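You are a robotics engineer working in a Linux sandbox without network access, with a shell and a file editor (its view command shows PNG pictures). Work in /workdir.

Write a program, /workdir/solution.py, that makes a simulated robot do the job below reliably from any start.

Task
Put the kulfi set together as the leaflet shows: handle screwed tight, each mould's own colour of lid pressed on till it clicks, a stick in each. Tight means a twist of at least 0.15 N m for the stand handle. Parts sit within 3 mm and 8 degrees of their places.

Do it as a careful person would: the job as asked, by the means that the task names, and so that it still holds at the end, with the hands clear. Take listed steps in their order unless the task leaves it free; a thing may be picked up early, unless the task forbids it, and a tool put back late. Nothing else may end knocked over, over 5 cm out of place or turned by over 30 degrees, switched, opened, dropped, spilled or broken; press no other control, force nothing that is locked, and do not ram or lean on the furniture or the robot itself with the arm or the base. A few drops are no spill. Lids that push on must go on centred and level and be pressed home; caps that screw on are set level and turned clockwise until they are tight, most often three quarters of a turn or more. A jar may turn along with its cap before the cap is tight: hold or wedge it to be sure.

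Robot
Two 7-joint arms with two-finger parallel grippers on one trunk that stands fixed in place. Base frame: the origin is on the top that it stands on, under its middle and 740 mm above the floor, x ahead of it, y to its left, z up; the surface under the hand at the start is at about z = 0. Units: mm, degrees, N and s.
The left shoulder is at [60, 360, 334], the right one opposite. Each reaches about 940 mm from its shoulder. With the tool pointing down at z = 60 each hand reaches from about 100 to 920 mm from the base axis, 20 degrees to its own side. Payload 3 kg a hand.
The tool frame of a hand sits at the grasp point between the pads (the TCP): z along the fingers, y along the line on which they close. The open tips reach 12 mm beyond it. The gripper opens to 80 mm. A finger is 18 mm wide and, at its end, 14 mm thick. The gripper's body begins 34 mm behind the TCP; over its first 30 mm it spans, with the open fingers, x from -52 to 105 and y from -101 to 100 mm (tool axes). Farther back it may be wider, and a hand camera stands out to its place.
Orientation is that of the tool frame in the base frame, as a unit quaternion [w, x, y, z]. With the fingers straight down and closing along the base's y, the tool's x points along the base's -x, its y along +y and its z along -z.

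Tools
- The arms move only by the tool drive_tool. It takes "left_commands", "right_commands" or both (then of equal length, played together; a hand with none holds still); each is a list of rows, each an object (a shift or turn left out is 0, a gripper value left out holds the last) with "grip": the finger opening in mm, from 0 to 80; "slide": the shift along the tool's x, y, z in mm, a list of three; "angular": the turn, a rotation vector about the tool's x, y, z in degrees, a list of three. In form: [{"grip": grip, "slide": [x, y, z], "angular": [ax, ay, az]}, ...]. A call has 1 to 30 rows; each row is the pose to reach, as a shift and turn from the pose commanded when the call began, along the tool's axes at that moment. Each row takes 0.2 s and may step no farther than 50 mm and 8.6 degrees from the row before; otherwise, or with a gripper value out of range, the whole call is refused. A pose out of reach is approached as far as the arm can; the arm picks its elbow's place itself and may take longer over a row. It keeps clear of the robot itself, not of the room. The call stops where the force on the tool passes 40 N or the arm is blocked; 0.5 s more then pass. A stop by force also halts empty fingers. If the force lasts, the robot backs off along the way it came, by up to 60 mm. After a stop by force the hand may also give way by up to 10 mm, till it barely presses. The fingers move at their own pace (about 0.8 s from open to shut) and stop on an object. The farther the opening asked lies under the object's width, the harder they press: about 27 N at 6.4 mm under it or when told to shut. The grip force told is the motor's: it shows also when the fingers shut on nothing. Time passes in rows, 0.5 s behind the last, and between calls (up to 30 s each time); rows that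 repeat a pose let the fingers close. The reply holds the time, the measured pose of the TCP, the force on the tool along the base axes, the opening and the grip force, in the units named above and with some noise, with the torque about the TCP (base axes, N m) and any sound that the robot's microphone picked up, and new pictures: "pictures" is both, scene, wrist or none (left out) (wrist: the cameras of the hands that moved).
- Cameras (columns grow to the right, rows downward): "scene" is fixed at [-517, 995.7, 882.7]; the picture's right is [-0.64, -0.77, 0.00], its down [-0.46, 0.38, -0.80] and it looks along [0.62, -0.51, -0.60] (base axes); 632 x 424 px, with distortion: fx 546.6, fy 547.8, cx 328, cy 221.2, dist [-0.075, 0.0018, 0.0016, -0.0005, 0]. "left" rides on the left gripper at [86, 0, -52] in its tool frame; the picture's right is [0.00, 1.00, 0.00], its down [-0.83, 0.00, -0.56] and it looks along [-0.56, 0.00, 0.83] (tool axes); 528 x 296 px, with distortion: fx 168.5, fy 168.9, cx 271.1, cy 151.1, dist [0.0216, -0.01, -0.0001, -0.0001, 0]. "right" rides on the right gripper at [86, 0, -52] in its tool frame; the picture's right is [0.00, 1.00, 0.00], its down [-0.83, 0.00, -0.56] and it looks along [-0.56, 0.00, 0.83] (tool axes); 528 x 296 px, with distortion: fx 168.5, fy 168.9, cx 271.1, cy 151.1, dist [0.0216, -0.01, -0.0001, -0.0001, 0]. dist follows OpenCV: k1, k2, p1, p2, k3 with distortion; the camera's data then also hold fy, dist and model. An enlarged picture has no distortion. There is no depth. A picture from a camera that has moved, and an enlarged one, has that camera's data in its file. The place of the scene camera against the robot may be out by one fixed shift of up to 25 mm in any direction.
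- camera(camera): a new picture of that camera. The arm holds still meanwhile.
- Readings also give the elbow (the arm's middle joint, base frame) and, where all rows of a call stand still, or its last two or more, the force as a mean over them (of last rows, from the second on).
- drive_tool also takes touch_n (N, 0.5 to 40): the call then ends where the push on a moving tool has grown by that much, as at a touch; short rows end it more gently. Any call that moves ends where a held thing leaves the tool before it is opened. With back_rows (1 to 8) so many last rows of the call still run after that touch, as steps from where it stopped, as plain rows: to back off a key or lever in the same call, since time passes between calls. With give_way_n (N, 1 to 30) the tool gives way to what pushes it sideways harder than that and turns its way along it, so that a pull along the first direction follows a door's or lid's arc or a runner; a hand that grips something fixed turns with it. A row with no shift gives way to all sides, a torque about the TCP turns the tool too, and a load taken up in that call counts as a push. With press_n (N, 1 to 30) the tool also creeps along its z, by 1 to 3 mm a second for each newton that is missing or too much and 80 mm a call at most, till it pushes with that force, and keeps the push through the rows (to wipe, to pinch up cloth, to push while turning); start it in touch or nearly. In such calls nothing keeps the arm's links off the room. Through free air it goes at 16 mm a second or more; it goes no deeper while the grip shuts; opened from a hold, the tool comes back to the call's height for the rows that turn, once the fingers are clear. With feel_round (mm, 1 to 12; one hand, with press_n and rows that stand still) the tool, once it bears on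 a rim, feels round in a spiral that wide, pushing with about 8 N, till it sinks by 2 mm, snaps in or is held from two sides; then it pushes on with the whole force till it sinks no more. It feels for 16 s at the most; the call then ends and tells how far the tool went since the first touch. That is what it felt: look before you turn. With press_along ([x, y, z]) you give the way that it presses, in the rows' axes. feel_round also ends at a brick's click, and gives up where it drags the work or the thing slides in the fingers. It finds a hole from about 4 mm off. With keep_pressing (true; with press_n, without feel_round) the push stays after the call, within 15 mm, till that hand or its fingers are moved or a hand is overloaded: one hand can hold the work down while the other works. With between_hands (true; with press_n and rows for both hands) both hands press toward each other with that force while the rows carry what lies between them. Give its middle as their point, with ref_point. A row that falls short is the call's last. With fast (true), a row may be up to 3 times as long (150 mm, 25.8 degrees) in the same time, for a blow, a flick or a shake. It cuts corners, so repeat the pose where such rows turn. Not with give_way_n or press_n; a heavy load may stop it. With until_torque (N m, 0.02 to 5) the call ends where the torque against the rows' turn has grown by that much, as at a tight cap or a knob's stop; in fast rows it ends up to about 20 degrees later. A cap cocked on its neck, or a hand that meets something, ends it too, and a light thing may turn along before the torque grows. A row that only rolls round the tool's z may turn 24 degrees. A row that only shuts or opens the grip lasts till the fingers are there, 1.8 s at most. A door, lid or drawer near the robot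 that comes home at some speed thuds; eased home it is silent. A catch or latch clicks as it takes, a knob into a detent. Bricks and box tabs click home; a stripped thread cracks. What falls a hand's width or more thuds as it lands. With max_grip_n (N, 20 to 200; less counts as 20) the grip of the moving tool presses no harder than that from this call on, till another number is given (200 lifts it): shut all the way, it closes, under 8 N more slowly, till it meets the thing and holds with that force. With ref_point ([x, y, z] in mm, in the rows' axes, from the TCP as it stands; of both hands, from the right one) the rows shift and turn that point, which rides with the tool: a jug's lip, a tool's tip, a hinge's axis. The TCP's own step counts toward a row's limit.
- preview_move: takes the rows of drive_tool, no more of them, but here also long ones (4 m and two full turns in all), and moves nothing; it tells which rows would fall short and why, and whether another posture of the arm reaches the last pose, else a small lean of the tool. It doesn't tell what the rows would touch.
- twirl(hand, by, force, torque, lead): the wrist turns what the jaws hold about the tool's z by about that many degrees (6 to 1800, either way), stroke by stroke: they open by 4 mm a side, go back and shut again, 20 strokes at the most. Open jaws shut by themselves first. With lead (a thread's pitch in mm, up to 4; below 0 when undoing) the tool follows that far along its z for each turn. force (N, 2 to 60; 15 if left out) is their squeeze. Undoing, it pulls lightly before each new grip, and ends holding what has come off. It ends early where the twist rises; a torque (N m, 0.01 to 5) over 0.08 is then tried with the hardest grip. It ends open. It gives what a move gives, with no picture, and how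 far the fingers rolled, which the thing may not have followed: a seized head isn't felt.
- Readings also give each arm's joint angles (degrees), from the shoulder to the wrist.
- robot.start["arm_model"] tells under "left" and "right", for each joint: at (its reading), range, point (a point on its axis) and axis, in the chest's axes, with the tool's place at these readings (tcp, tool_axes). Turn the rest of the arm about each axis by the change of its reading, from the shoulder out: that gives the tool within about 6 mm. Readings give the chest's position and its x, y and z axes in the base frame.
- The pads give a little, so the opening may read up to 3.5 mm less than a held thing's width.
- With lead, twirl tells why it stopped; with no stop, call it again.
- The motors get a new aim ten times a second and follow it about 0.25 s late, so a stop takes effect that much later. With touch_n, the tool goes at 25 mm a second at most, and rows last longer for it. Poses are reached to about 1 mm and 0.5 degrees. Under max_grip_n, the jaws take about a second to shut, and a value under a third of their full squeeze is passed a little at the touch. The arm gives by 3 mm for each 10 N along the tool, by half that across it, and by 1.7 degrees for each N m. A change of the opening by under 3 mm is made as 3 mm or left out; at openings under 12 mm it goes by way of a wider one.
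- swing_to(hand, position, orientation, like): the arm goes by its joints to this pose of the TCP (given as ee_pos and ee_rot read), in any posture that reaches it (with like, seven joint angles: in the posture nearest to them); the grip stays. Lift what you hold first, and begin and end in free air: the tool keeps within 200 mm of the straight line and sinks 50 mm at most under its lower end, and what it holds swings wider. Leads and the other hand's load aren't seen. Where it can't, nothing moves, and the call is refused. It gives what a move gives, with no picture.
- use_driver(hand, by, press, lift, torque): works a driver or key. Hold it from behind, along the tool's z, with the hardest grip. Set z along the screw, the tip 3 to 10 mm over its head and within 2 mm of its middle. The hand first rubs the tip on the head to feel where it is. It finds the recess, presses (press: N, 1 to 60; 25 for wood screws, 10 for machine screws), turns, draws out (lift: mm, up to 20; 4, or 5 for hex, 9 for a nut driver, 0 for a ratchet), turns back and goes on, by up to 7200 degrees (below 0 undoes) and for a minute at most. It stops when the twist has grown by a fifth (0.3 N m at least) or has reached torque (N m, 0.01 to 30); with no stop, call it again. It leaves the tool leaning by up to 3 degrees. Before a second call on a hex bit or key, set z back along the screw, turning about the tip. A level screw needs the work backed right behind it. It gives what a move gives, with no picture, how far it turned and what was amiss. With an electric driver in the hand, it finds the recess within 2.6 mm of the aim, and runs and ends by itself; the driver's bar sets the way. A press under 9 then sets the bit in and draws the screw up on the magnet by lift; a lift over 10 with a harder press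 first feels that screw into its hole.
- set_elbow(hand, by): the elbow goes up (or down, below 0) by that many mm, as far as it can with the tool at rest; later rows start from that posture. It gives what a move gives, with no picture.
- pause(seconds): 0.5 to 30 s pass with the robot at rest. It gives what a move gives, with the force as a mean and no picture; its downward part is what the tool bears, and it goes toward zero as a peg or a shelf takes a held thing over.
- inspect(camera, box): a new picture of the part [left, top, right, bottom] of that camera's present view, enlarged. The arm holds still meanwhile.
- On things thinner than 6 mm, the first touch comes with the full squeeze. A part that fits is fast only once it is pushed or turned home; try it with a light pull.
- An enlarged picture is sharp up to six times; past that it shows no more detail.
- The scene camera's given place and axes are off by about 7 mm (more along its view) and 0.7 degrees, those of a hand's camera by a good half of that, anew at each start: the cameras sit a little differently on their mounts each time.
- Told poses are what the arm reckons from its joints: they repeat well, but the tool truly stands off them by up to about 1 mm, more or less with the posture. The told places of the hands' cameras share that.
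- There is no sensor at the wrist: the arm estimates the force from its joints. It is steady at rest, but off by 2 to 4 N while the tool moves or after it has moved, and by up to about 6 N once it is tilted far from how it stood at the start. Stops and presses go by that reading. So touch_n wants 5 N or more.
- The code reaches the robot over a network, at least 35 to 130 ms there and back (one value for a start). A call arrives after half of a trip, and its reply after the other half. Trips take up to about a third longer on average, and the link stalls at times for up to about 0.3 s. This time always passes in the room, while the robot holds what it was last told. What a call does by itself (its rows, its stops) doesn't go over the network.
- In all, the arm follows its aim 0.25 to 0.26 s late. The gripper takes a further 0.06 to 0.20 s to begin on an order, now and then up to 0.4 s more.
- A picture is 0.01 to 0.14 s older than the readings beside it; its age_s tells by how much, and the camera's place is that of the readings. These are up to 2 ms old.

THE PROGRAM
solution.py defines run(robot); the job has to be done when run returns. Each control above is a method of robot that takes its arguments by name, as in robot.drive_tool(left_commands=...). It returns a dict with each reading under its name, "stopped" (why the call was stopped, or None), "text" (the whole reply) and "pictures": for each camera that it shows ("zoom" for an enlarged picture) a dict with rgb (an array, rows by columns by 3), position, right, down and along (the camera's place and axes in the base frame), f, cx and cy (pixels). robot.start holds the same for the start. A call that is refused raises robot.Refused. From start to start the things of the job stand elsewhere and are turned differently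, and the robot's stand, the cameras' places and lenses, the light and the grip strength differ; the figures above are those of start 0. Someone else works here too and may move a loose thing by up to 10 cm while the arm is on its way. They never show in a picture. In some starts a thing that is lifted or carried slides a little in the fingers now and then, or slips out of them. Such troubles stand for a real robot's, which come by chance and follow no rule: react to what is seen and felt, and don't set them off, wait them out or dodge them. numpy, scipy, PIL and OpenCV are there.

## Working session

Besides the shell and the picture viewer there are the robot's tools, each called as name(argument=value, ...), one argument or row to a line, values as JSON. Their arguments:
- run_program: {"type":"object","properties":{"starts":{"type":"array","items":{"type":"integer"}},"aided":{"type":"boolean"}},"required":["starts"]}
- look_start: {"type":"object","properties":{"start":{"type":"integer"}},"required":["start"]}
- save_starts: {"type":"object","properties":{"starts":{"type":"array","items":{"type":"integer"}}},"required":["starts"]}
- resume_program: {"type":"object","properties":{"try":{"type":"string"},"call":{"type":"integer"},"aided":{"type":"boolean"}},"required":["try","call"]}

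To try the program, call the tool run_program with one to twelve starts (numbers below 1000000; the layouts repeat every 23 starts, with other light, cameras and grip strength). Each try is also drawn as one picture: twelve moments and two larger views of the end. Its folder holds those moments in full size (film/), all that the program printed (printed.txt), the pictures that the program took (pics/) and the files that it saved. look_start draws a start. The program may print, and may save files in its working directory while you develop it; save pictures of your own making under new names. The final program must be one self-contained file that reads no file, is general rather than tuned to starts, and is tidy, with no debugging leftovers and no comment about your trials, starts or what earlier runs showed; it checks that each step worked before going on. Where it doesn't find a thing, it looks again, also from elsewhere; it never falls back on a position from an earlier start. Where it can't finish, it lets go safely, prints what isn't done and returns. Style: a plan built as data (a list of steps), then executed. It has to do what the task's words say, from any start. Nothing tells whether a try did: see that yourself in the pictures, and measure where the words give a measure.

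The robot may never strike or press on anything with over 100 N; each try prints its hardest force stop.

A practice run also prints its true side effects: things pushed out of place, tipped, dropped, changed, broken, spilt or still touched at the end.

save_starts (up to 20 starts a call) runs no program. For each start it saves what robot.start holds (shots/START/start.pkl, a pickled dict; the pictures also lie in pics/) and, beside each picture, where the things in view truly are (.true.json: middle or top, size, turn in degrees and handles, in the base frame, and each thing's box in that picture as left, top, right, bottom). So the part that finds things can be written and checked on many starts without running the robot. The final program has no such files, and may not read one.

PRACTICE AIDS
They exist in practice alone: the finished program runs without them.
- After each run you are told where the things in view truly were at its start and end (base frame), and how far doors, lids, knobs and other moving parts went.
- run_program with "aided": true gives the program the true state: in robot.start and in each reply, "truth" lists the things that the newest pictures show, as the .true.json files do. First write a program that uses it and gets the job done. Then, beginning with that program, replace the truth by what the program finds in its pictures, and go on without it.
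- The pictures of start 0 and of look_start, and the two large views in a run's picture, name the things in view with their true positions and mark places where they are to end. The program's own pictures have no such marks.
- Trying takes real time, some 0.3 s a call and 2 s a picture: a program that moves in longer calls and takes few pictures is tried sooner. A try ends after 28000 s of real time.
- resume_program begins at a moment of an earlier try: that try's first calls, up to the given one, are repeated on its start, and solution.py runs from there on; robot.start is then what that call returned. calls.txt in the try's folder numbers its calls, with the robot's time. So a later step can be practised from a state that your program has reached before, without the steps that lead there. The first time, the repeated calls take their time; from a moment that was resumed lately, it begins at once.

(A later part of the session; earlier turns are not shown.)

```bash
cd /workdir && cat src/a_geometry.py && cat dev/build dev/ed.py dev/mockall
```

```text
"""Put the kulfi set together as its leaflet shows.

The left arm does the work and its camera does the looking; the right arm is lifted out of the way.
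Things are found by colour in wide pictures, then measured by fitting their edges in enlarged ones.
Lengths are in mm, angles in degrees, forces in N; a pose is a 4 x 4 matrix in the base frame.
"""
import contextlib
import functools
import itertools
from collections import Counter, namedtuple

import cv2
import numpy as np
from numpy.linalg import inv, norm
from scipy.ndimage import gaussian_filter1d
from scipy.optimize import least_squares
from scipy.spatial import ConvexHull
from scipy.spatial.transform import Rotation


class Trouble(Exception):
    """A step did not work out; the robot looks round and tries again."""


class NoWay(Trouble):
    """The arm cannot get to where it is wanted, and has not moved."""


# ---------------------------------------------------------------------------------------- poses

AHEAD, LEFT, UP = np.eye(3)


def pose(position=(0, 0, 0), turn=(0, 0, 0)):
    """One pose, or a stack of poses if the arguments are stacks; the helpers below take either."""
    position, turn = np.broadcast_arrays(position, turn)
    T = np.zeros(position.shape[:-1] + (4, 4))
    T[..., :3, :3] = Rotation.from_rotvec(turn.astype(float), degrees=True).as_matrix()
    T[..., :3, 3], T[..., 3, 3] = position, 1
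    return T


def spin(angle, axis=UP):
    return pose(turn=np.multiply.outer(angle, axis))


def raised(T, height):
    return pose(np.multiply.outer(height, UP)) @ T


def moved(T, points):
    return points @ T[..., :3, :3].swapaxes(-1, -2) + (T[:3, 3] if T.ndim == 2 else T[:, None, :3, 3])


def unit(v):
    return v / (norm(v, axis=-1, keepdims=True) + 1e-9)


def direction(angle):
    a = np.radians(angle)
    return np.stack([np.cos(a), np.sin(a), 0 * a], -1)


def bearing(v):
    return np.degrees(np.arctan2(v[..., 1], v[..., 0]))


def wrapped(angle, middle=0.0, period=360.0):
    return (angle - middle + period / 2) % period + middle - period / 2


def lean(T):
    """The angle between the pose's z axis and the vertical."""
    return np.degrees(np.arccos(np.clip(T[2, 2], -1, 1)))


def upright(T):
    """The pose at the same place and heading, with its z axis straight up."""
    return pose(T[:3, 3], (0, 0, bearing(T[:3, 0])))


def ramp(x, low, high):
    return np.clip((x - low) / (high - low), 0, 1)


def disc(radius):
    return cv2.getStructuringElement(cv2.MORPH_ELLIPSE, (2 * int(radius) + 1,) * 2)


# --------------------------------------------------------------------------------------- shapes

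def ring(radius, z, centre=(0, 0, 0), start=0, span=360):
    """Points on a level arc, and the arc's direction at each."""
    count = int(np.clip(radius * span / 130, 20, 72))
    angles = start + span * (np.arange(count) + 0.5) / count
    return np.add(centre, (0, 0, z)) + radius * direction(angles), direction(angles + 90)


class Shape:
    """A solid in its own frame: `distance` is below zero inside, `bounds` are two opposite corners."""

    def outward(self, points):
        return unit(np.stack([self.distance(points + e) - self.distance(points - e) for e in 0.01 * np.eye(3)], -1))

    def surface(self, spacing, margin=0.0):
        """Points about `spacing` apart and `margin` outside the solid, in no order."""
        xs, ys, zs = (np.arange(low - margin - 0.47 * spacing, high + margin + spacing, spacing)
                      for low, high in self.bounds.T)
        cuts = (np.stack(np.meshgrid(xs, y, zs), -1).reshape(-1, 3) for y in ys)
        points = np.concatenate([cut[abs(self.distance(cut) - margin - spacing / 3) < 0.57 * spacing] for cut in cuts])
        for _ in range(3):
            points = points - (self.distance(points) - margin)[:, None] * self.outward(points)
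        return np.random.default_rng(0).permutation(points)

    def skin(self):
        return self.surface(3)


class Prism(Shape):
    """A convex outline in the x-z plane, drawn out from y0 to y1."""

    def __init__(self, outline, y0, y1):
        self.corners = np.array([(x, y, z) for x, z in outline for y in (y0, y1)], float)
        self.planes = np.unique(ConvexHull(self.corners).equations.round(6), axis=0)
        self.bounds = np.array([self.corners.min(0), self.corners.max(0)])

    def distance(self, points):
        return (points @ self.planes[:, :3].T + self.planes[:, 3]).max(-1)


def box(x0, x1, y0, y1, z0, z1):
    return Prism([(x0, z0), (x1, z0), (x1, z1), (x0, z1)], y0, y1)


class Lathe(Shape):
    """A round solid from its (radius, z) profile, with the rings and walls that show as edges."""

    def __init__(self, profile, rings=(), walls=()):
        self.radii, self.heights = np.array(profile, float).T
        self.section = np.array([(0, profile[0][1]), *profile, (0, profile[-1][1])], float)
        self.radius, self.height = self.radii.max(), self.heights[-1]
        self.bounds = np.array([(-self.radius, -self.radius, 0), (self.radius, self.radius, self.height)])
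        self.rings, self.walls = list(rings), [(profile[k], profile[k + 1]) for k in walls]

    def distance(self, points):
        r, z = np.hypot(points[..., 0], points[..., 1]), points[..., 2]
        gap = np.inf
        for (r0, z0), (dr, dz) in zip(self.section, np.diff(self.section, axis=0)):
            t = np.clip(((r - r0) * dr + (z - z0) * dz) / (dr * dr + dz * dz), 0, 1)
            gap = np.minimum(gap, np.hypot(r - r0 - t * dr, z - z0 - t * dz))
        return np.where(r < np.interp(z, self.heights, self.radii, left=0, right=0), -gap, gap)

    def stances(self):
        """How it can rest over the origin: upright, on its side with its top towards x, and upside down."""
        slope = np.degrees(np.arctan2(self.radius - self.radii[0], self.heights[self.radii.argmax()]))
        return [pose(), pose((-self.height / 2, 0, self.radii[0]), (0, 90 - slope, 0)),
                pose(self.height * UP, (0, 180, 0))]

    def edges(self, eye):
        """Edge points and edge directions for a camera at `eye`."""
        lines = list(self.rings)
        for (r0, z0), (r1, z1) in self.walls:
            grazing = (r0 + (r1 - r0) / (z1 - z0) * (eye[2] - z0)) / np.hypot(eye[0], eye[1])
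            if abs(grazing) < 0.9:
                t = np.linspace(0.08, 0.92, int(np.clip((z1 - z0) / 4, 3, 20)))[:, None]
                for side in (-1, 1):
                    out = direction(bearing(eye) + side * np.degrees(np.arccos(grazing)))
                    a, b = r0 * out + (0, 0, z0), r1 * out + (0, 0, z1)
                    lines.append((a + t * (b - a), unit(b - a) + 0 * t))
        return [np.concatenate(column) for column in zip(*lines)]


SEATS = [56 * direction(60.0 * k) for k in range(6)]


class Holder(Lathe):
    """A hub on a plate of six rings."""

    def __init__(self):
        rings = [ring(14, 22)]
        for k, seat in enumerate(SEATS):
            rings += [ring(17.15, 4, seat), ring(30.1, 4, seat, 60 * k - 85, 170)]
        super().__init__([(14, 0), (14, 22)], rings)
        self.radius = 86.1
        self.bounds[:, :2] = [[-self.radius], [self.radius]]

    def distance(self, points):
        x, y, z = np.moveaxis(points, -1, 0)
        to_seat = np.min([np.hypot(x - seat[0], y - seat[1]) for seat in SEATS], 0)
        in_plan = np.maximum(np.minimum(to_seat - 30.1, np.hypot(x, y) - 45), 17.15 - to_seat)
        return np.minimum(np.maximum(in_plan, abs(z - 2) - 2), super().distance(points))


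BLOCK_HOLES = [pose((34 * (k - 2.5), 0, 5)) for k in range(6)]


class Block(Prism):
    """The bar that the sticks stand in."""

    def __init__(self):
        super().__init__([(-107, 0), (107, 0), (107, 38), (-107, 38)], -25, 25)

    def edges(self, eye):
        lines = [ring(3.8, 33, hole[:3, 3]) for hole in BLOCK_HOLES]
        corners = np.array([(-107, -25, 38), (107, -25, 38), (107, 25, 38), (-107, 25, 38)])
        for a, b in zip(corners, np.roll(corners, 1, 0)):
            t = np.linspace(0.03, 0.97, 30)[:, None]
            lines.append((a + t * (b - a), unit(b - a) + 0 * t))
        return [np.concatenate(column) for column in zip(*lines)]


SHAPES = {
    'base': Lathe([(77.8, 0), (77.8, 4.7), (10.5, 4.7), (10.5, 44), (7.5, 44), (7.5, 60), (3, 65), (3, 74)],
                  [ring(77.8, 4.7, start=a, span=120) for a in (0, 120, 240)]
                  + [ring(15, 10.5, seat) for seat in SEATS]),
    'holder': Holder(),
    'handle': Lathe([(13.5, 0), (13.5, 11), (6.1, 17), (6.1, 67), (15, 72.5), (15, 86), (13.3, 88)],
                    [ring(13.5, 0.1), ring(13.5, 11), ring(15, 72.5), ring(14.6, 87)], [0, 2, 4]),
    'mould': Lathe([(13.4, 0), (19, 85)], [ring(13.4, 0), ring(19, 85), ring(17.2, 85)], [0]),
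    'lid': Lathe([(21.9, 0), (21.9, 13), (6.8, 13), (6.8, 19.2)],
                 [ring(21.9, 0), ring(19.4, 0), ring(21.9, 13), ring(6.8, 19.2), ring(5.1, 19.2)], [0]),
    'stick': Lathe([(3, 0), (3, 125)], [ring(2.3, 0), ring(3, 0.9), ring(3, 124.1), ring(2.3, 125)], [0]),
    'block': Block(),
    'leaflet': Prism([(0, 0), (143, 280), (260, 280), (260, 0)], -220, 220),
    'leaflet foot': box(0, 40, -208, 208, 0, 10),
    'arm foot': Lathe([(95, 0), (95, 125), (70, 150), (70, 330)]),
    'arm heel': Prism([(-155, 0), (-155, 70), (-70, 130), (-30, 130), (-30, 0)], -85, 85),
    'pole': Lathe([(50, 0), (50, 42), (45, 58), (22, 60), (22, 84), (16, 104), (16, 700)]),
    'pole bar': box(-60, 71, -26, 26, 84, 104),
    'pole socket': box(-117, -50, -32, 32, 84, 122),
}


class Thing:
    def __init__(self, kind, T, colour=None):
        self.kind, self.T, self.colour, self.shape = kind, T, colour, SHAPES[kind]
        self.stray = False  # whether it has left the place where it was laid out

    def __str__(self):
        return f'{self.colour} {self.kind}' if self.kind in ('mould', 'lid') else self.kind

    @property
    def place(self):
        return self.T[:3, 3]

    @property
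    def middle(self):
        return moved(self.T, self.shape.bounds.mean(0))

    @property
    def top(self):
        return moved(self.T, self.shape.height * UP)

    @property
    def heading(self):
        """The bearing of its x axis or, if it lies on its side, of its top end."""
        return bearing(self.T[:3, 2 if 45 < lean(self.T) < 135 else 0])

    @property
    def stands(self):
        """Whether it is upright on the table or in the block."""
        return lean(self.T) < 6 and self.place[2] < 7

    @property
    def skin(self):
        return moved(self.T, self.shape.skin)

    def resembles(self, other):
        return (self.kind, self.colour) == (other.kind, other.colour) and norm(self.middle - other.middle) < 15

    def distance(self, points):
        return self.shape.distance(moved(inv(self.T), points))

    def edges(self, eye):
        points, tangents = self.shape.edges(moved(inv(self.T), eye))
        return moved(self.T, points), tangents @ self.T[:3, :3].T


SHOULDER = np.array([60.0, 360.0, 334.0])
FIXTURES = [Thing(kind, pose((60, y, 0))) for kind in ('arm foot', 'arm heel') for y in (360, -360)]
FIXTURES += [Thing(kind, pose()) for kind in ('pole', 'pole bar', 'pole socket')]
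PALM = [Prism([(-17, -34), (17, -34), (22, -60), (30, -90), (30, -110), (-30, -110), (-30, -90), (-22, -60)],
              -101, 101),
        box(-52, -28, -15, 15, -82, -42), box(-50, 50, -50, 50, -265, -110)]
CAMERA = Prism([(70, -55), (88, -43), (107, -70), (88, -95), (30, -105), (30, -88)], -15, 15)
EYE = np.array([86.0, 0.0, -52.0])


@functools.lru_cache(None)
def fingers(gap):
    """The two fingers in the tool's frame."""
    return [box(-9, 9, side * gap / 2, side * (gap / 2 + thick), top, bottom)
            for side in (-1, 1) for thick, top, bottom in ((14.5, -9, 11.5), (20, -17, -9), (26, -34, -17))]


@functools.lru_cache(None)
def hand_skin(gap):
    """Points on the fingers and a little outside the rest of the hand, in the tool's frame."""
    body = [solid.surface(spacing, 3) for solid, spacing in zip(PALM + [CAMERA], (6, 6, 16, 6))]
    return np.concatenate([finger.surface(5) for finger in fingers(gap)] + body)


def distance_to(solids, points):
    return functools.reduce(np.minimum, (solid.distance(points) for solid in solids), np.inf)


def overlaps(thing, others):
    return np.min(distance_to(others, thing.skin[:300])) < -5 or any(map(thing.resembles, others))


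def rest_on_table(thing):
    """If the thing is seen very nearly in one of its stances on the table, take it to be exactly so."""
    for stance in thing.shape.stances:
        turned = Thing(thing.kind, spin(thing.heading - Thing(thing.kind, stance).heading) @ stance)
        shift = thing.middle - turned.middle
        if abs(lean(stance) - lean(thing.T)) < 230 / max(thing.shape.height, 30) and abs(shift[2]) < 2.5:
            thing.T = pose(shift * (1, 1, 0)) @ turned.T


#!/bin/bash
# build final | build [steps] [scenario file]
cd /workdir; cat src/a_geometry.py src/b_vision.py src/c_arm.py src/d_job.py > src/all.py
if [ "$1" = final ]; then cp src/all.py solution.py; else (cat src/all.py; echo "STOP_AFTER = ${1:-99}"; [ -n "$2" ] && cat $2; cat dev/dbg.py) > solution.py; fi
python3 -m py_compile solution.py && wc -l src/all.py
A,B,C,D=['/workdir/src/'+f for f in('a_geometry.py','b_vision.py','c_arm.py','d_job.py')]
G='/workdir/dev/dbg.py'
def sub(path, a, b, n=1):
    s=open(path).read(); assert s.count(a)>=1, (path,a)
    assert n==0 or s.count(a)==n, (s.count(a),a)
    open(path,'w').write(s.replace(a,b))
#!/bin/bash
# mockall seed starts...
cd /workdir; s=$1; shift; printf '%s\n' "$@" | OMP_NUM_THREADS=1 xargs -P 2 -I{} sh -c "python3 dev/mock.py {} $s > /tmp/mock_{}.txt 2>&1"; for n in "$@"; do tail -${TAIL:-12} /tmp/mock_$n.txt | cut -c1-500; done
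```

```bash
cd /workdir && sed -n 1,400p src/d_job.py
```

```text
# -------------------------------------------------------------------------------------- the job

class Grip:
    """A pose of the hand on a part. The fingertips must reach `depth` below the grasp point."""

    def __init__(self, T, width, depth, fits=False):
        self.T, self.width, self.depth, self.fits = T, width, depth, fits


def grips(height, width, tilts, fits=(), depth=8.5, yaw=0):
    """Grips across a part's axis, with the hand tilted against the part; `fits` are the tilts that can fit it."""
    return [Grip(hand_pose(height * UP, yaw, 0, tilt), width, depth, tilt in fits) for tilt in tilts]


FROM_ABOVE, FROM_BELOW = range(-99, 100, 9), [*range(-171, -116, 9), *range(117, 181, 9)]
FROM_ASIDE, ACROSS = [*range(-126, -53, 9), *range(54, 127, 9)], (-108, -90, -72, 72, 90, 108)
GRIPS = {
    'base': grips(44, 21, FROM_ABOVE),
    'holder': grips(20, 28, FROM_ABOVE, range(-36, 55), yaw=30),
    'handle': grips(82, 30, FROM_ABOVE, [0]) + grips(6, 27, FROM_BELOW) + grips(42, 12.2, ACROSS),
    'mould': grips(80, 37.5, range(-27, 28, 9), range(-27, 28)) + grips(84, 37.5, FROM_ABOVE, range(-36, 37))
    + grips(8, 28, FROM_BELOW) + grips(50, 34, ACROSS) + grips(20, 30, ACROSS),
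    'lid': grips(25, 13.6, [0], [0], 11) + grips(17, 43.8, FROM_ABOVE) + grips(-2, 43.8, FROM_BELOW)
    + [Grip(pose((20, 0, 6.5), (0, -90, 0)) @ spin(side), 13, 9) for side in (-90, 90)],
    'stick': grips(104, 6, range(-126, 127, 9), range(-54, 64), 1.8) + grips(70, 6, FROM_ASIDE, range(-54, 64), 1.8)
    + grips(119, 6, ACROSS, depth=1.8),
}
Part = namedtuple('Part', 'force hover entry rests slack drop sag', defaults=[0, 0, (-3, 2.5), 0, 4, 12])
PARTS = {  # the grip's force; how far over its place a part is measured, first meets anything, may come to rest,
    # and may be let go; how far over the table it may be let go; how far it may slide down in the fingers
    'base': Part(40),
    'holder': Part(40, 55, 30),
    'handle': Part(40, 50, 6),
    'mould': Part(20, 85, 42),
    'lid': Part(30, 45, 11, (-2, 5), drop=8, sag=8),
    'stick': Part(20, 125, 90, (-8, 38), slack=45, drop=16, sag=30),
}
SEARCHES = {  # the poses in which a thing may stand, and the heights at which it is looked for
    'base': ([pose()], [2]),
    'holder': (spin(np.arange(0, 60, 5)), [2]),
    'block': (spin(np.arange(0, 180, 3)), [37]),
    'handle': ([pose()], [8, 38, 80]),
    'mould': ([pose()], [8, 38, 80]),
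    'lid': ([pose()], [8]),
}
PATTERN = ('pink', 'green', 'yellow') * 2  # anticlockwise, from the seat on the leaflet's right
KIT = Counter([('base', 'white'), ('holder', 'white'), ('block', 'wood'), ('handle', 'black')]
              + [(kind, colour) for kind in ('mould', 'lid') for colour in PATTERN] + [('stick', 'wood')] * 6)
HOLDER_ON_BASE, HANDLE_ON_STUD, HANDLE_HOME, MOULD_ON_BASE, LID_ON_MOULD, STICK_IN_LID = 44, 70, 66, 6, 75, -71
STATIONS = [(70, 340, 320, 0, 0, 35), (30, 400, 320, 0, 0, 15), (5, 340, 320, 0, 0, 38),
            (-40, 400, 320, 0, 0, 15), (-62, 340, 320, 0, 0, 35), (-62, 340, 320, -70, 0, 20)]
MORE_STATIONS = [(-45, 500, 340, -30, 0, 20), (-25, 290, 300, 0, 0, 45), (0, 460, 360, 0, 0, 15),
                 (40, 290, 300, 0, 0, 45), (50, 480, 320, 0, 0, 15), (85, 330, 300, 0, 0, 35)]
# How a load may have moved in the fingers: the picture's margin, then the search and the spread of its fit.
SHIFTED = 12, (3, 1, 5, 0, 5, 0), (1.2, 0.4, 2, 0.6, 1.5, 0.01)
TWISTED = 12, (3, 1, 5, 0, 5, 3), (1.2, 0.4, 2, 0.4, 1.5, 3)
SWUNG = 60, (9, 0, 18, 0, 28, 0), (5, 0.4, 9, 2, 12, 0.01)
ROLLED = 25, (3, 1.5, 3, 12, 9, 0), (2, 1, 2, 5, 5, 0.01)
SKEWS = (-65, -45, -25, 25, 45, 65)
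NUDGES = [0 * AHEAD, AHEAD, -AHEAD, 0 * AHEAD, LEFT, -LEFT]
HOVER, PRESS = 60, 7
CLEAR_OF_ARM, EASY_REACH = (200, 220), (365, 385)  # the least and the wanted distance from the shoulder's axis
DETOUR = 20  # the cost of putting a part down and taking it anew


def posture(station):
    """Joint angles near those of the arm at ease at a station."""
    return [-station[0], -15, 0, 135, 0, 60 + station[5], station[3]]


def roomy(points, least):
    """Whether the points are at least so far from the shoulder's axis, and about as clear of the robot's pole."""
    return (norm((points - SHOULDER)[..., :2], axis=-1) > least) & (distance_to(FIXTURES, points) > least - 110)


def equal_turns(kind, step):
    """Turns that leave a part looking as it did."""
    turns = spin(np.arange(0, 360, 60 if kind == 'holder' else step))
    return np.r_[turns, turns @ SHAPES[kind].stances[2]] if kind == 'stick' else turns


def resting_poses(kind):
    """A part's stances, first the one from which it is taken to be fitted."""
    return SHAPES[kind].stances[1::-1] if kind == 'stick' else SHAPES[kind].stances


@functools.lru_cache(None)
def detours(kind, grip):
    """How often a part so held has to be put down and taken anew before it can be fitted."""
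    if grip.fits:
        return 0
    for count, stance in enumerate(resting_poses(kind), 1):
        poses = stance @ equal_turns(kind, 30) @ grip.T
        lowest = moved(poses, hand_skin(round(grip.width + 7)))[..., 2].min(1)
        if (handy(poses) & (lowest + PARTS[kind].drop > 1.5)).any():
            return count
    return 4


class Job:
    def __init__(self, robot):
        self.robot, self.arm = robot, Arm(robot, 'left')
        self.leaflet = self.block = self.overview = None
        self.stand = {}  # the base and what is fitted on it, by kind or by (kind, seat)
        self.loose = []
        self.leads = []  # where the part last handled came from and was to go
        self.last_way, self.failed_ways = None, []
        self.calibrated, self.turned = False, 0

    # ---- moving

    def things(self, but=()):
        known = FIXTURES + [self.leaflet, self.block, *self.stand.values(), *self.loose]
        return [thing for thing in known if thing and thing not in but]

    def sticks_in_block(self):
        return [thing for thing in self.loose if thing.kind == 'stick' and not thing.stray]

    def movables(self, but):
        return [thing for thing in self.loose if thing not in [but, *self.sticks_in_block()]]

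    def go(self, ways, hover=0):
        """Go over the first of the ways that the arm can both get over and come down to, and return it."""
        arm, room = self.arm, Room(self.things())
        load = (moved(arm.hold, arm.load.shape.skin[:500]), PARTS[arm.load.kind].sag) if arm.load else ()
        for way in itertools.islice(varied(ways, self.failed_ways), 30):
            for path in room.routes(arm.aim, raised(way.T, max(hover, way.rise)), arm.gap, *load):
                if path and arm.can_follow(path + [raised(way.T, way.rise)]):
                    self.last_way = way
                    arm.follow(path)
                    arm.settle()
                    return way
        raise NoWay('there is no way there')

    def open_to(self, gap):
        if abs(self.arm.gap - gap) > 3 and self.arm.grip(gap):
            raise Trouble('the fingers met something')

    def look_over(self, target, distance, yaws=(0, -30, 30, -60, 60, -90), tilts=(0, 15, 30, 45)):
        """Put the camera at a distance from the target, facing it."""
        room, turns, ways = Room(self.things()), spin(bearing(target - SHOULDER) + np.array(yaws)), []
        for tilt in tilts:
            T = hand_pose((0, 0, 0), 0, 0, tilt)
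            T = pose(-moved(T @ self.arm.in_hand, np.array([0, -0.1, 1]) * distance)) @ T
            ways += room.ways(pose(target), turns, T, 80, 90, 0, target + 25 * UP)
        self.go(ranked(ways))
        self.open_to(80)

    # ---- taking stock

    def look_round(self, stations):
        """Wide pictures from the stations. A twisted posture is undone there; an arm that is stuck swings free."""
        arm, views = self.arm, []
        for station in sorted(stations, reverse=polar(arm.aim)[0] > 0):
            with contextlib.suppress(NoWay):
                self.go([Way(0, from_polar(station))])
                self.open_to(80)
                if abs(arm.joints[2]) > 45:
                    arm.swing(arm.aim, posture(station))
                views.append(arm.look())
        if not views:
            nearest = min(stations, key=lambda station: norm((from_polar(station) - arm.aim)[:3, 3]))
            arm.swing(from_polar(nearest), posture(nearest))
            raise Trouble('the arm could not look round')
        return views

    def survey(self):
        """Look round from above and take stock; look again from elsewhere if anything is missing."""
        views, decoys = [], []
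        for stations in (STATIONS, MORE_STATIONS):
            views += self.look_round(stations)
            self.overview = Overview(views)
            self.arm.table = self.overview.table
            if self.calibrated:
                self.check_stock()
                self.search(decoys)
            else:
                self.take_stock()
            if not self.missing():
                return

    def missing(self):
        return KIT - Counter((thing.kind, thing.colour) for thing in self.things())

    def standing_guesses(self):
        """Where in the overview the missing things may stand, the likeliest first."""
        guesses = [guess for kind, colour in self.missing() if kind in SEARCHES
                   for guess in self.overview.guesses(kind, colour, *SEARCHES[kind], self.things())]
        return [thing for likeness, thing in sorted(guesses, key=lambda guess: -guess[0]) if likeness >= LIKELY]

    def take_stock(self):
        """Find the things in the overview, as they were laid out."""
        self.block, self.stand, self.loose = None, {}, []
        feet = self.overview.guesses('leaflet foot', 'white', spin(np.arange(-90, 91, 3)), [2], FIXTURES)
        self.leaflet = Thing('leaflet', feet[0][1].T) if feet else None
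        for thing in self.standing_guesses():
            if not self.missing()[thing.kind, thing.colour] or overlaps(thing, self.things()):
                continue
            if thing.kind == 'base':
                self.stand['base'] = thing
            elif thing.kind == 'block':
                self.block = thing
                self.loose += [Thing('stick', thing.T @ hole, 'wood') for hole in BLOCK_HOLES]
            else:
                self.loose.append(thing)

    def track(self, lead, group, height):
        """Follow things that stand together, if the overview has their lead at another place."""
        stances = pose(lead.place[2] * UP) @ spin(lead.heading + np.arange(-25, 26, 5))
        heights = [lead.place[2] + height]
        guesses = self.overview.guesses(lead.kind, lead.colour, stances, heights, FIXTURES + [self.leaflet])
        for likeness, guess in guesses[:1]:
            if norm(guess.place - lead.place) > 8 and likeness > self.overview.likeness(lead) + 0.15:
                shift = guess.T @ inv(lead.T)
                for thing in group:
                    thing.T = shift @ thing.T

    def check_stock(self):
        """Follow the stand and the block if they were moved; forget the parts that no longer stand where they did."""
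        self.track(self.stand.get('holder', self.stand['base']), self.stand.values(), 2)
        sticks = self.sticks_in_block()
        self.track(self.block, [self.block, *sticks], 37)
        self.loose = [thing for thing in self.loose
                      if thing in sticks or not thing.stands or self.overview.likeness(thing) >= LIKELY]

    def search(self, decoys):
        """Examine the places where the missing parts may be, till they are found. `decoys` are known to be false."""
        def within_reach(points):
            radius = norm((points - SHOULDER)[:, :2], axis=1)
            return (radius < 800) & (self.leaflet.distance(points) > 0) & self.overview.on_table(points)

        def guesses():
            for kind, colour in self.missing():
                for _ in range(self.missing()[kind, colour]):
                    yield from Hunt(kind, colour, self.overview.views, self.things()).guesses(within_reach)
            yield from self.leads
            yield from self.standing_guesses()

        if self.missing()['stick', 'wood']:
            self.look_in_block()
        for guess in guesses():
            if self.missing()[guess.kind, guess.colour] and not any(map(guess.resembles, decoys + self.things())):
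                found = identify(guess, self.views_of(guess), self.things())
                if found and not any(map(found.resembles, self.things())):
                    found.stray = True
                    self.loose.append(found)
                else:
                    decoys.append(guess)

    def views_of(self, thing):
        """Enlarged pictures of a thing's place from several sides."""
        views = []
        for yaws in ((70, 50, 30), (0, -20, 20), (-70, -50, -90), (-150, -125)):
            with contextlib.suppress(Trouble):
                self.look_over(thing.middle, 210, yaws)
                views.append(self.arm.look_at([thing], 25))
        return views

    def look_in_block(self):
        """Take stock of sticks that have slid back into their holes."""
        views = list(filter(self.measure_block, self.views_of(self.block)))
        for stick in (Thing('stick', T, 'wood') for T in self.block.T @ BLOCK_HOLES):
            shades = np.array([view.shade(stick) for view in views])
            if (shades > EMPTY).any() and not (shades < EMPTY).any() and not any(map(stick.resembles, self.loose)):
                self.loose.append(stick)

    # ---- measuring

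    def measure(self, view, thing, search, spread, frame=None):
        """Fit a thing to a picture; it stays where it was if the picture doesn't show it."""
        others = [other for other in self.things() + [self.arm.load] if other and other is not thing]
        quality, T = fit([view], thing, others, pose(thing.middle) if frame is None else frame, search, spread)
        if quality >= SURE:
            thing.T = T
        return quality >= SURE

    def measure_resting(self, view, thing, reach, turn):
        return self.measure(view, thing, (reach, reach, 0, 0, 0, turn), (reach, reach, 0.4, 0.02, 0.02, turn + 0.01))

    def measure_group(self, view, lead, group, reach, turn):
        """Measure a resting thing, and move the rest of its group along with it."""
        before, seen = lead.T, self.measure_resting(view, lead, reach, turn)
        for thing in group:
            if thing is not lead:
                thing.T = lead.T @ inv(before) @ thing.T
        return seen

    def measure_block(self, view):
        return self.measure_group(view, self.block, self.sticks_in_block(), 12, 4)

    def measure_stand(self, view, reach, turn):
        if not self.measure_group(view, self.stand.get('holder', self.stand['base']), self.stand.values(), reach, turn):
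            raise Trouble('the stand is not where it was')

    def glance_at_stand(self):
        self.measure_stand(self.arm.look_at([self.stand.get('holder', self.stand['base'])]), 6, 4)

    def look_over_stand(self):
        """Measure the base and the holder on it from above."""
        base, holder = self.stand['base'], self.stand.get('holder')
        self.look_over((holder or base).place, 190)
        self.measure_stand(self.arm.look_at([base, holder or base]), 12, 8 if holder else 30)

    def check_load(self):
        arm = self.arm
        if not arm.holds(arm.width):
            lost, arm.load = arm.load, None
            raise Trouble(f'the {lost} is not in the fingers')

    def measure_load(self):
        """Find how the load sits in the fingers now, as far as the camera shows it; it may have slid or swung."""
        arm, thing = self.arm, self.arm.load
        frame = arm.pose @ spin(np.degrees(np.arctan2(arm.hold[0, 2], arm.hold[2, 2])), LEFT)

        def refit(*searches):
            trial = Thing(thing.kind, thing.T, thing.colour)
            for margin, search, spread in searches:
                self.check_load()
                quality, trial.T = fit([arm.look_at([trial], margin)], trial, self.things(), frame, search, spread)
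            return quality, trial.T

        if thing.kind == 'stick':  # it is seen end on, and sliding along itself does not move its tip off the hole
            return self.check_load()
        best = refit(TWISTED if thing.kind == 'holder' else SHIFTED)
        if best[0] < 0.55:
            other = refit(SWUNG, ROLLED, SHIFTED)
            best = other if other[0] > max(best[0] + 0.1, 0.4) else best
        if best[0] > 0.6 * SURE:
            thing.T, arm.hold = best[1], inv(arm.pose) @ best[1]

    # ---- handling

    def grasps(self, thing, but=(), skews=(0,)):
        """The ways to take hold of a thing, the cheapest first. Fingers that shut on it askew turn it their way."""
        others, turns, ways = self.things(but=[thing, *but]), equal_turns(thing.kind, 12), []
        room = Room(others)
        if thing.kind != 'holder':
            turns = spin(bearing(thing.T[2])) @ turns
        for skew, (rank, grip) in itertools.product(skews, enumerate(GRIPS[thing.kind])):
            poses = thing.T @ turns @ grip.T
            pivots = inv(thing.T) @ pose(poses[:, :3, 3])
            gap = (grip.width + 18 * abs(direction(skew)[1])) / direction(skew)[0] + 12
            slack = abs(poses[:, 2, :3]) @ (9, 0, 11.5) - grip.depth
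            for way in room.ways(thing.T, pivots @ spin(skew) @ inv(pivots) @ turns, grip.T, gap, slack, HOVER,
                                 thing.middle) if gap < 80 else ():
                if not skew or distance_to(others, moved(thing.T @ way.turn, thing.shape.skin[:80])).min() > 0:
                    ways.append(way._replace(cost=way.cost + rank / 15 + abs(skew) / 9, grip=grip, thing=thing))
        return ranked(ways)

    @staticmethod
    def placings(room, kind, hold, width, target, slack=None):
        """The ways to bring a part, so held, to the target, the cheapest first."""
        part = PARTS[kind]
        return room.ways(target, equal_turns(kind, 6), inv(hold), width + 7, part.slack if slack is None else slack,
                         part.hover, target[:3, 3] + (part.entry + 5) * UP)

    def take_hold(self, ways, measure):
        """Go over a thing, measure it, feel the way down and shut the fingers on it. Returns the way taken."""
        arm, way = self.arm, self.go(ways, HOVER)
        thing, width = way.thing, way.grip.width
        self.open_to(way.gap)
        measure(thing)
        goal = raised(thing.T @ way.turn @ way.grip.T, way.rise)
        height = arm.descend(goal, min(50, thing.skin[:, 2].max() + 15 - goal[2, 3]), -1.5)
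        if height > 3:
            raise Trouble(f'the fingers met something over the {thing}')
        arm.follow([raised(goal, height + 1.2)] * 2)
        if arm.grip(0, max_grip_n=PARTS[thing.kind].force) or not arm.holds(width):
            raise Trouble(f'the fingers missed the {thing}')
        return way

    def let_go(self, gap, rise=HOVER):
        self.arm.load = None
        self.arm.grip(gap)
        self.arm.move(raised(self.arm.aim, rise))

    def pick(self, ways):
        """Take up a loose part. It is forgotten as soon as the hand is over it, to be found anew if this fails."""
        arm = self.arm

        def measure(thing):
            if thing in self.sticks_in_block():
                view = arm.look_at([self.block])
                seen = self.measure_block(view) and not view.shade(thing) < EMPTY
            else:
                view = arm.look_at([thing], 20)
                seen = self.measure_resting(view, thing, 12, 0 if thing.stands and thing.kind != 'holder' else 6)
                self.leads = self.leads[:1] + [Thing(thing.kind, thing.T, thing.colour)]
            self.loose.remove(thing)
            if not seen:
                raise Trouble(f'the {thing} is not where it was')

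        way = self.take_hold(ways, measure)
        arm.load, arm.width, arm.hold = way.thing, way.grip.width, inv(arm.pose) @ way.thing.T @ way.turn
        arm.hold[1, 3] = inv(way.grip.T)[1, 3]
        arm.move(raised(arm.aim, 55 if way.thing.kind == 'stick' else 20), 12)
        self.check_load()
        return way

    def free_spots(self, near, size, avoid):
```

```bash
cd /workdir && sed -n 401,800p src/d_job.py
```

```text
        """Places on the bare table, in easy reach and well clear of things."""
        points = self.overview.points(2)[::3, ::3]
        radius = norm((points - SHOULDER)[..., :2], axis=-1)
        room = np.minimum(distance_to(self.things(), points), self.leaflet.distance(points) - 40)
        for place in avoid:
            room = np.minimum(room, norm((points - place)[..., :2], axis=-1) - 86)
        room = np.minimum(room, self.overview.inset[::3, ::3] - 30) - size
        cost = 0.05 * norm(points - near, axis=-1) + np.maximum(0, 70 - room) + abs(radius - 400) / 15
        cost[(radius < 325) | (radius > 600) | (room < 8) | (points[..., 0] < 100)] = np.inf
        for _ in range(5):
            spot = points.reshape(-1, 3)[cost.argmin()] * (1, 1, 0)
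            if cost.min() < np.inf:
                yield pose(spot, (0, 0, bearing(spot - SHOULDER)))
            cost[norm(points - spot, axis=-1) < 60] = np.inf

    def set_down(self, avoid=()):
        """Put the load on a free spot of the table, so that the next grasp gets it nearer to being fitted."""
        arm, thing, room = self.arm, self.arm.load, Room(self.things())
        kind, shape = thing.kind, thing.shape

        def ways(choosy):
            for rank, stance in enumerate(resting_poses(kind)):
                lying = 45 < lean(stance) < 135
                for spot in self.free_spots(thing.middle, max(shape.radius, lying * shape.height / 2), avoid):
                    options = [self.placings(room, kind, arm.hold, arm.width, T, PARTS[kind].drop)
                               for T in spot @ spin(np.arange(0, 360 if lying else 1, 30)) @ stance]
                    for way in ranked(way for option in options for way in option[:1 if lying else 20])[:20:2]:
                        then = self.grasps(Thing(kind, way.T @ arm.hold)) if choosy else []
                        if not choosy or any(detours(kind, w.grip) <= rank and w.cost < DETOUR for w in then):
                            yield way

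        self.measure_load()
        way = self.go(itertools.chain(ways(True), ways(False)), 30)
        arm.descend(way.T, 18, way.rise or -10)
        self.check_load()
        thing.T, thing.stray = way.T @ arm.hold, True
        self.loose.append(thing)
        self.let_go(arm.width + 12)

    def put_aside(self, ways, avoid=()):
        self.pick(ranked(way._replace(cost=way.cost + 9 * max(1, detours(way.thing.kind, way.grip))) for way in ways))
        self.set_down(avoid)

    def make_room(self, thing):
        """Move away a loose part that keeps the hand from a thing, or the stand; failing that, take it askew."""
        groups = [[other] for other in self.movables(but=thing)]
        if thing.skin[:, 2].min() < 3:
            groups.append(list(self.stand.values()))
        groups = sorted(groups, key=lambda group: distance_to(group, thing.middle))[:5]
        for skews, enough in (((0,), len(self.grasps(thing)) + 4), (SKEWS, 1)):
            for count in range(len(groups) + 1):
                ways = self.grasps(thing, sum(groups[:count], []), skews)
                if len(ways) < enough:
                    continue
                if not count:
                    return self.put_aside(ways)
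                if groups[count - 1][0] in self.loose:
                    return self.put_aside(self.grasps(groups[count - 1][0]), [thing.middle])
                return self.slide_stand(*self.work_spot(*EASY_REACH, shun=thing))
        raise Trouble(f'the {thing} cannot be taken')

    def fetch(self, kind, colour, target, supports=()):
        """Take up a part so that it can be fitted at the target, by way of free spots if need be. Strays come first."""
        arm = self.arm
        for _ in range(12):
            room, self.leads = Room(self.things(but=supports)), [Thing(kind, target(), colour)]
            parts = [thing for thing in self.loose if (thing.kind, thing.colour) == (kind, colour)]
            if not parts:
                raise Trouble(f'no {self.leads[0]} is to be seen')

            @functools.lru_cache(None)
            def cost_of_fitting(grip):
                placings = self.placings(room, kind, inv(grip.T), grip.width, target()) if grip.fits else []
                return placings[0].cost if placings else DETOUR * (1 + max(1, detours(kind, grip)))

            ways = [way._replace(cost=way.cost + cost_of_fitting(way.grip) + 9 * DETOUR * (not thing.stray))
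                    for thing in parts for way in self.grasps(thing)]
            try:
                way = self.pick(ranked(ways))
            except NoWay:
                self.make_room(parts[-1])
                continue
            room = Room(self.things(but=supports))
            if way.grip.fits and self.placings(room, kind, arm.hold, arm.width, target()):
                return
            self.set_down()
        raise Trouble(f'the {self.leads[0]} cannot be brought to its place')

    def line_up(self, target, supports, measure):
        """Hold the load over its place and measure both. Returns the hand's pose that puts it there, and its rise."""
        arm, kind = self.arm, self.arm.load.kind
        part = PARTS[kind]
        for _ in range(3):
            ways = self.placings(Room(self.things(but=supports)), kind, arm.hold, arm.width, target())
            if kind == 'handle':
                ways.sort(key=lambda way: abs(polar(way.T)[3] - 50))
            way = self.go(ways, part.hover)
            self.measure_load()
            measure()
            goal = target() @ way.turn @ inv(arm.hold)
            if lean(inv(way.T) @ goal) < 3 and norm((goal - way.T)[:3, 3]) < 8:
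                return goal, way.rise
        raise Trouble(f'the {arm.load} does not stay put in the fingers')

    def bring(self, kind, colour, target, supports, measure):
        """Carry a part over its place and lower it till it rests there. Returns the hand's pose for that place."""
        arm, part = self.arm, PARTS[kind]
        self.fetch(kind, colour, target, supports)
        for nudge in 3 * np.array(NUDGES[:3]) if kind == 'stick' else 1.2 * np.array(NUDGES):
            goal, rise = self.line_up(target, supports, measure)
            goal = pose(moved(spin(bearing(goal[:3, 1]) - 90), nudge)) @ goal
            arm.move(raised(goal, part.hover))
            height = arm.descend(goal, part.entry, rise or -7)
            self.check_load()
            if part.rests[0] < height < max(part.rests[1], rise + 2):
                return goal
            arm.move(raised(goal, max(part.hover, height + 15)), 20)
        raise Trouble(f'the {arm.load} does not go into its place')

    def leave(self, key, target):
        """Let go of the load in its place on the stand, and rise."""
        self.stand[key], self.arm.load.T = self.arm.load, target
        self.let_go(self.arm.width + 7)

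    def confirm(self, key, sway=0.0):
        """See that a part stands where it was left."""
        thing = self.stand[key]
        frame, before = pose((*thing.place[:2], 92)), thing.T
        seen = self.measure(self.arm.look_at([thing]), thing, (3, 3, 0, sway, sway, 0),
                            (1.5, 1.5, 0.7, sway + 0.4, sway + 0.4, 0.01), frame)
        if not seen or norm((inv(frame) @ thing.T @ inv(before) @ frame)[:3, 3]) > 3.5:
            del self.stand[key]
            raise Trouble(f'the {thing} is not in its place')

    # ---- the steps

    def park_right_arm(self):
        arm = Arm(self.robot, 'right')
        for goal in (np.r_[arm.aim[:2, 3], 430], np.array([295, -275, 700])):
            way = goal - arm.aim[:3, 3]
            arm.follow(pose(np.outer(eased(norm(way) / 45), way)) @ arm.aim)

    def find_parts(self):
        self.survey()
        if not (self.leaflet and self.block and self.stand):
            raise Trouble('the leaflet, the sticks or the base is not to be seen')

    def calibrate(self):
        """Learn how the camera sits on the hand, from the holder seen from several sides."""
        arm, sightings = self.arm, []
        holder = next((thing for thing in self.loose if thing.kind == 'holder'), None)
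        if not holder:
            raise Trouble('the holder is not to be seen')
        for standpoint in ((320, (0, -25, 25)), (220, (60, 40)), (220, (0, -20, 20), (25, 15)),
                           (220, (-75, -55, -95)), (220, (-140, -120))):
            self.look_over(holder.place, *standpoint)
            view = arm.look_at([holder], 16)
            if not self.measure(view, holder, (13, 13, 3, 0, 0, 4), (9, 9, 5, 1, 1, 4)):
                raise Trouble('the holder is not where it was')
            sightings.append((view, holder.T))
            holder.T = upright(holder.T)
        mount, misfit = solve_mount(sightings)
        if misfit > 0.8:
            raise Trouble('the holder was moved')
        arm.mount = mount
        self.overview = Overview([View(old.picture, arm.mount, arm.in_hand, old.gap) for old in self.overview.views])
        self.take_stock()
        if not (self.leaflet and self.block and self.stand):
            raise Trouble('the leaflet, the sticks or the base is not to be seen')
        self.calibrated = True

    def work_spot(self, least, wanted, shun=None):
        """The best place for the stand at `least` so far from the arm, and the loose things in the way there."""
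        start, movable = self.stand['base'].place, self.movables(but=shun)
        points = self.overview.points(2)[::2, ::2].reshape(-1, 3)
        radius = norm((points - SHOULDER)[:, :2], axis=1)
        keep = roomy(points, least) & (radius < 515) & (self.overview.inset[::2, ::2].ravel() > 60)
        keep &= norm(points - start, axis=1) < 400
        points, radius = points[keep], radius[keep]
        ways = start + (0, 0, 2) + np.linspace(0.2, 1, 17)[:, None, None] * (points - start) * (1, 1, 0)
        blocked = [thing.distance(ways).min(0) < (83 if thing.kind == 'holder' else 93) for thing in movable]
        cost = 60 * sum(blocked) + 0.03 * norm(points - start, axis=1) + 0.2 * np.maximum(0, wanted - radius)
        cost += 0.6 * np.maximum(0, 150 - self.leaflet.distance(points))
        cost += sum(0.4 * np.maximum(0, (125 if thing.kind == 'lid' else 105) - thing.distance(points))
                    for thing in self.loose if thing.kind != 'holder')
        if shun:
            cost += 2 * np.maximum(0, 190 - shun.distance(points))
        for thing in self.things(but=[*self.stand.values(), *movable]):
            cost += 1000 * (thing.distance(ways).min(0) < min(88, thing.distance(start + (0, 0, 2)) - 1))
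        best = cost.argmin()
        return points[best] * (1, 1, 0), [thing for thing, hit in zip(movable, blocked) if hit[best]]

    def slide_stand(self, spot, in_the_way):
        """Clear the way, then slide the stand to the spot by its topmost part."""
        arm, base, parts = self.arm, self.stand['base'], list(self.stand.values())
        top = self.stand.get('handle') or self.stand.get('holder') or base
        for thing in in_the_way:
            self.put_aside(self.grasps(thing), np.linspace(base.place, spot, 9))
        room = Room(self.things(but=parts))

        def share_of_way(T):
            steps = pose(np.outer(np.linspace(0.1, 1, 10), (spot - base.place) * (1, 1, 0))) @ T
            reach = np.minimum(leeway(steps), leeway(raised(steps, HOVER)))
            return np.cumprod((room.floor(steps, hand_skin(44))[1] < 0) & (reach > 0)).mean()

        for _ in range(4):
            if norm((spot - base.place)[:2]) < 8:
                return
            ways = [way._replace(cost=way.cost - 10 * share_of_way(way.T)) for way in self.grasps(top, [base])[:30]]
            way = self.take_hold(ranked(ways), lambda thing: self.glance_at_stand())
            shift, before = (spot - base.place) * (1, 1, 0) * share_of_way(arm.aim), arm.pose
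            stopped = arm.drive(pose(np.outer(eased(norm(shift) / 14), shift)) @ raised(arm.aim, 1))
            for thing in parts:
                thing.T = pose((arm.pose - before)[:3, 3] * (1, 1, 0)) @ thing.T
            self.let_go(way.grip.width + 12)
            if stopped:
                raise Trouble(f'the stand does not slide: {stopped}')
            self.look_over_stand()
        raise Trouble('the stand does not get to the work spot')

    def bring_stand_out(self, least, wanted):
        self.look_over_stand()
        if not roomy(self.stand['base'].place, wanted):
            self.slide_stand(*self.work_spot(least, wanted))

    def seat_holder(self):
        base = self.stand['base']

        def target():
            return raised(base.T, HOLDER_ON_BASE)

        if 'holder' not in self.stand:
            self.look_over_stand()
            self.bring('holder', 'white', target, [base], lambda: None)
            self.leave('holder', target())
        self.look_over_stand()

    def turn_handle(self, most=360):
        """One clockwise stroke, pressing so that the stand holds still. Returns whether it took a firm twist."""
        arm, handle = self.arm, self.stand['handle']
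        start, axis = arm.aim, pose(handle.place)
        arm.follow(raised(start, -np.array([2, 4.5, PRESS])))
        rest, stroke = arm.twist, min(most, polar(start)[3] + 160)
        angles = stroke * eased(stroke / (8.3 if stroke > 60 else 3))
        stopped = arm.drive(raised(axis @ spin(-angles) @ inv(axis) @ start, -PRESS - angles / 360), until_torque=0.33)
        firm = 'torque' in stopped if stopped else arm.twist - rest > 0.22
        self.turned += polar(start)[3] - polar(arm.pose)[3]
        if not stopped:
            arm.follow([raised(arm.aim, PRESS)])
        height = max(HANDLE_HOME, HANDLE_ON_STUD - self.turned / 360)
        handle.T = raised(self.stand['holder'].T, height - HOLDER_ON_BASE)
        self.let_go(42, 35)
        return firm

    def start_handle(self):
        arm, holder = self.arm, self.stand['holder']

        def target():
            return raised(holder.T, HANDLE_ON_STUD - HOLDER_ON_BASE)

        if 'handle' not in self.stand:
            self.bring('handle', 'black', target, [holder], self.glance_at_stand)
            self.stand['handle'], arm.load = arm.load, None
            self.turn_handle()

    def tighten_handle(self):
        """Turn till a stroke takes a firm twist, and a short one after it does so again."""
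        arm, holder, handle = self.arm, self.stand['holder'], self.stand['handle']
        yaw, firm = bearing(handle.place - SHOULDER) + 68, 0
        for _ in range(16):
            self.go([Way(0, hand_pose(handle.place + 82 * UP, yaw))], 35)
            self.open_to(42)
            self.measure_stand(arm.look_at([holder, handle]), 6, 30)
            if firm == 2:
                break
            goal = hand_pose(handle.place + 82 * UP, yaw)
            arm.follow(sweep(arm.aim, raised(goal, 20)) + [raised(goal, height) for height in (12, 5, 0)])
            if arm.grip(0, max_grip_n=PARTS['handle'].force) or not arm.holds(30):
                raise Trouble('the fingers missed the handle')
            firm = firm + 1 if self.turn_handle(20 if firm else 360) else 0
        else:
            raise Trouble('the handle does not get tight')
        holder.T = holder.T @ spin(60 * round((self.leaflet.heading - 90 - holder.heading) / 60))

    def put_mould(self, seat):
        holder = self.stand['holder']

        def target():
            return holder.T @ pose(SEATS[seat] + (MOULD_ON_BASE - HOLDER_ON_BASE) * UP)

        if ('mould', seat) not in self.stand:
            self.bring('mould', PATTERN[seat], target, (), self.glance_at_stand)
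            self.leave(('mould', seat), target())
        self.confirm(('mould', seat))

    def put_on(self, kind, colour, support, height, supports):
        """Bring a lid or a stick to its place on the part that takes it. Returns the hand's pose and the part's."""
        def target():
            return pose(support.top + (height - support.shape.height) * UP)

        def measure():
            if not self.measure(self.arm.look_at([support]), support, (4, 4, 0, 0, 0, 0),
                                (2, 2, 0.4, 0.2, 0.2, 0.01), pose(support.top)):
                self.glance_at_stand()

        return self.bring(kind, colour, target, supports, measure), target()

    def put_lid(self, seat):
        arm, mould, clicks = self.arm, self.stand['mould', seat], self.arm.clicks
        if ('lid', seat) in self.stand:
            return
        goal, target = self.put_on('lid', PATTERN[seat], mould, LID_ON_MOULD, [mould])
        for force in (20, 28):
            if arm.clicks == clicks:
                arm.push_down(goal, arm.aim[2, 3] - goal[2, 3] - np.arange(1, 17), force)
        if arm.clicks == clicks:
            arm.move(raised(goal, HOVER), 20)
            raise Trouble('the lid does not click')
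        self.leave(('lid', seat), target)

    def put_stick(self, seat):
        if ('stick', seat) not in self.stand:
            _, target = self.put_on('stick', 'wood', self.stand['lid', seat], STICK_IN_LID, ())
            self.leave(('stick', seat), target)
        self.confirm(('stick', seat), sway=4)

    def stand_back(self):
        self.go(Way(0, from_polar(station)) for station in STATIONS[1:])

    # ---- when things go wrong

    def free_the_hand(self):
        """Put down what is in the fingers, or open them if they carry nothing, and rise."""
        arm = self.arm
        if arm.load:
            arm.grip(0)
        if arm.load and arm.holds(arm.width):
            arm.drive(sweep(arm.aim, raised(arm.aim, 15), 12))
            self.set_down()
        else:
            arm.load = None
            arm.grip(min(80, arm.gap + 10))
        arm.drive(sweep(arm.aim, raised(arm.aim, np.clip(230 - arm.aim[2, 3], 0, 90))))

    def recover(self):
        self.failed_ways += [self.last_way] if self.last_way else []
        self.free_the_hand()
        self.survey()
        if self.calibrated:
            self.look_over_stand()
        if 'handle' in self.stand and not roomy(self.stand['base'].place, EASY_REACH[0] - 25):
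            self.slide_stand(*self.work_spot(*EASY_REACH))

    def give_up(self):
        for action in (self.free_the_hand, self.stand_back):
            try:
                action()
            except (Trouble, self.robot.Refused) as trouble:
                print(trouble)


# ------------------------------------------------------------------------------------- the plan

Step = namedtuple('Step', 'name action arguments', defaults=[()])
PLAN = [
    Step('lift the right arm out of the way', Job.park_right_arm),
    Step('find the parts', Job.find_parts),
    Step('calibrate the camera', Job.calibrate),
    Step('slide the base clear of the arm', Job.bring_stand_out, CLEAR_OF_ARM),
    Step('seat the holder on the base', Job.seat_holder),
    Step('slide the stand into easy reach', Job.bring_stand_out, EASY_REACH),
    Step('start the handle on its stud', Job.start_handle),
    Step('screw the handle tight', Job.tighten_handle),
    *[Step(f'stand a {colour} mould in seat {k + 1}', Job.put_mould, (k,)) for k, colour in enumerate(PATTERN)],
    *[Step(f'press a {colour} lid on mould {k + 1}', Job.put_lid, (k,)) for k, colour in enumerate(PATTERN)],
    *[Step(f'put a stick in lid {k + 1}', Job.put_stick, (k,)) for k in range(6)],
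    Step('take the hand clear', Job.stand_back),
]
TRIES = 8


def run(robot):
    job, to_do, failures = Job(robot), list(PLAN), 0
    while to_do and failures < TRIES:
        step = to_do[0]
        try:
            if failures:
                job.recover()
            step.action(job, *step.arguments)
            to_do, failures, job.failed_ways = to_do[1:], 0, []
        except (Trouble, robot.Refused) as trouble:
            print(f'{step.name}: {trouble}')
            failures += 1
    if to_do:
        job.give_up()
        print('Not done: ' + '; '.join(step.name for step in to_do))
    else:
        print('The kulfi set is put together.')
```

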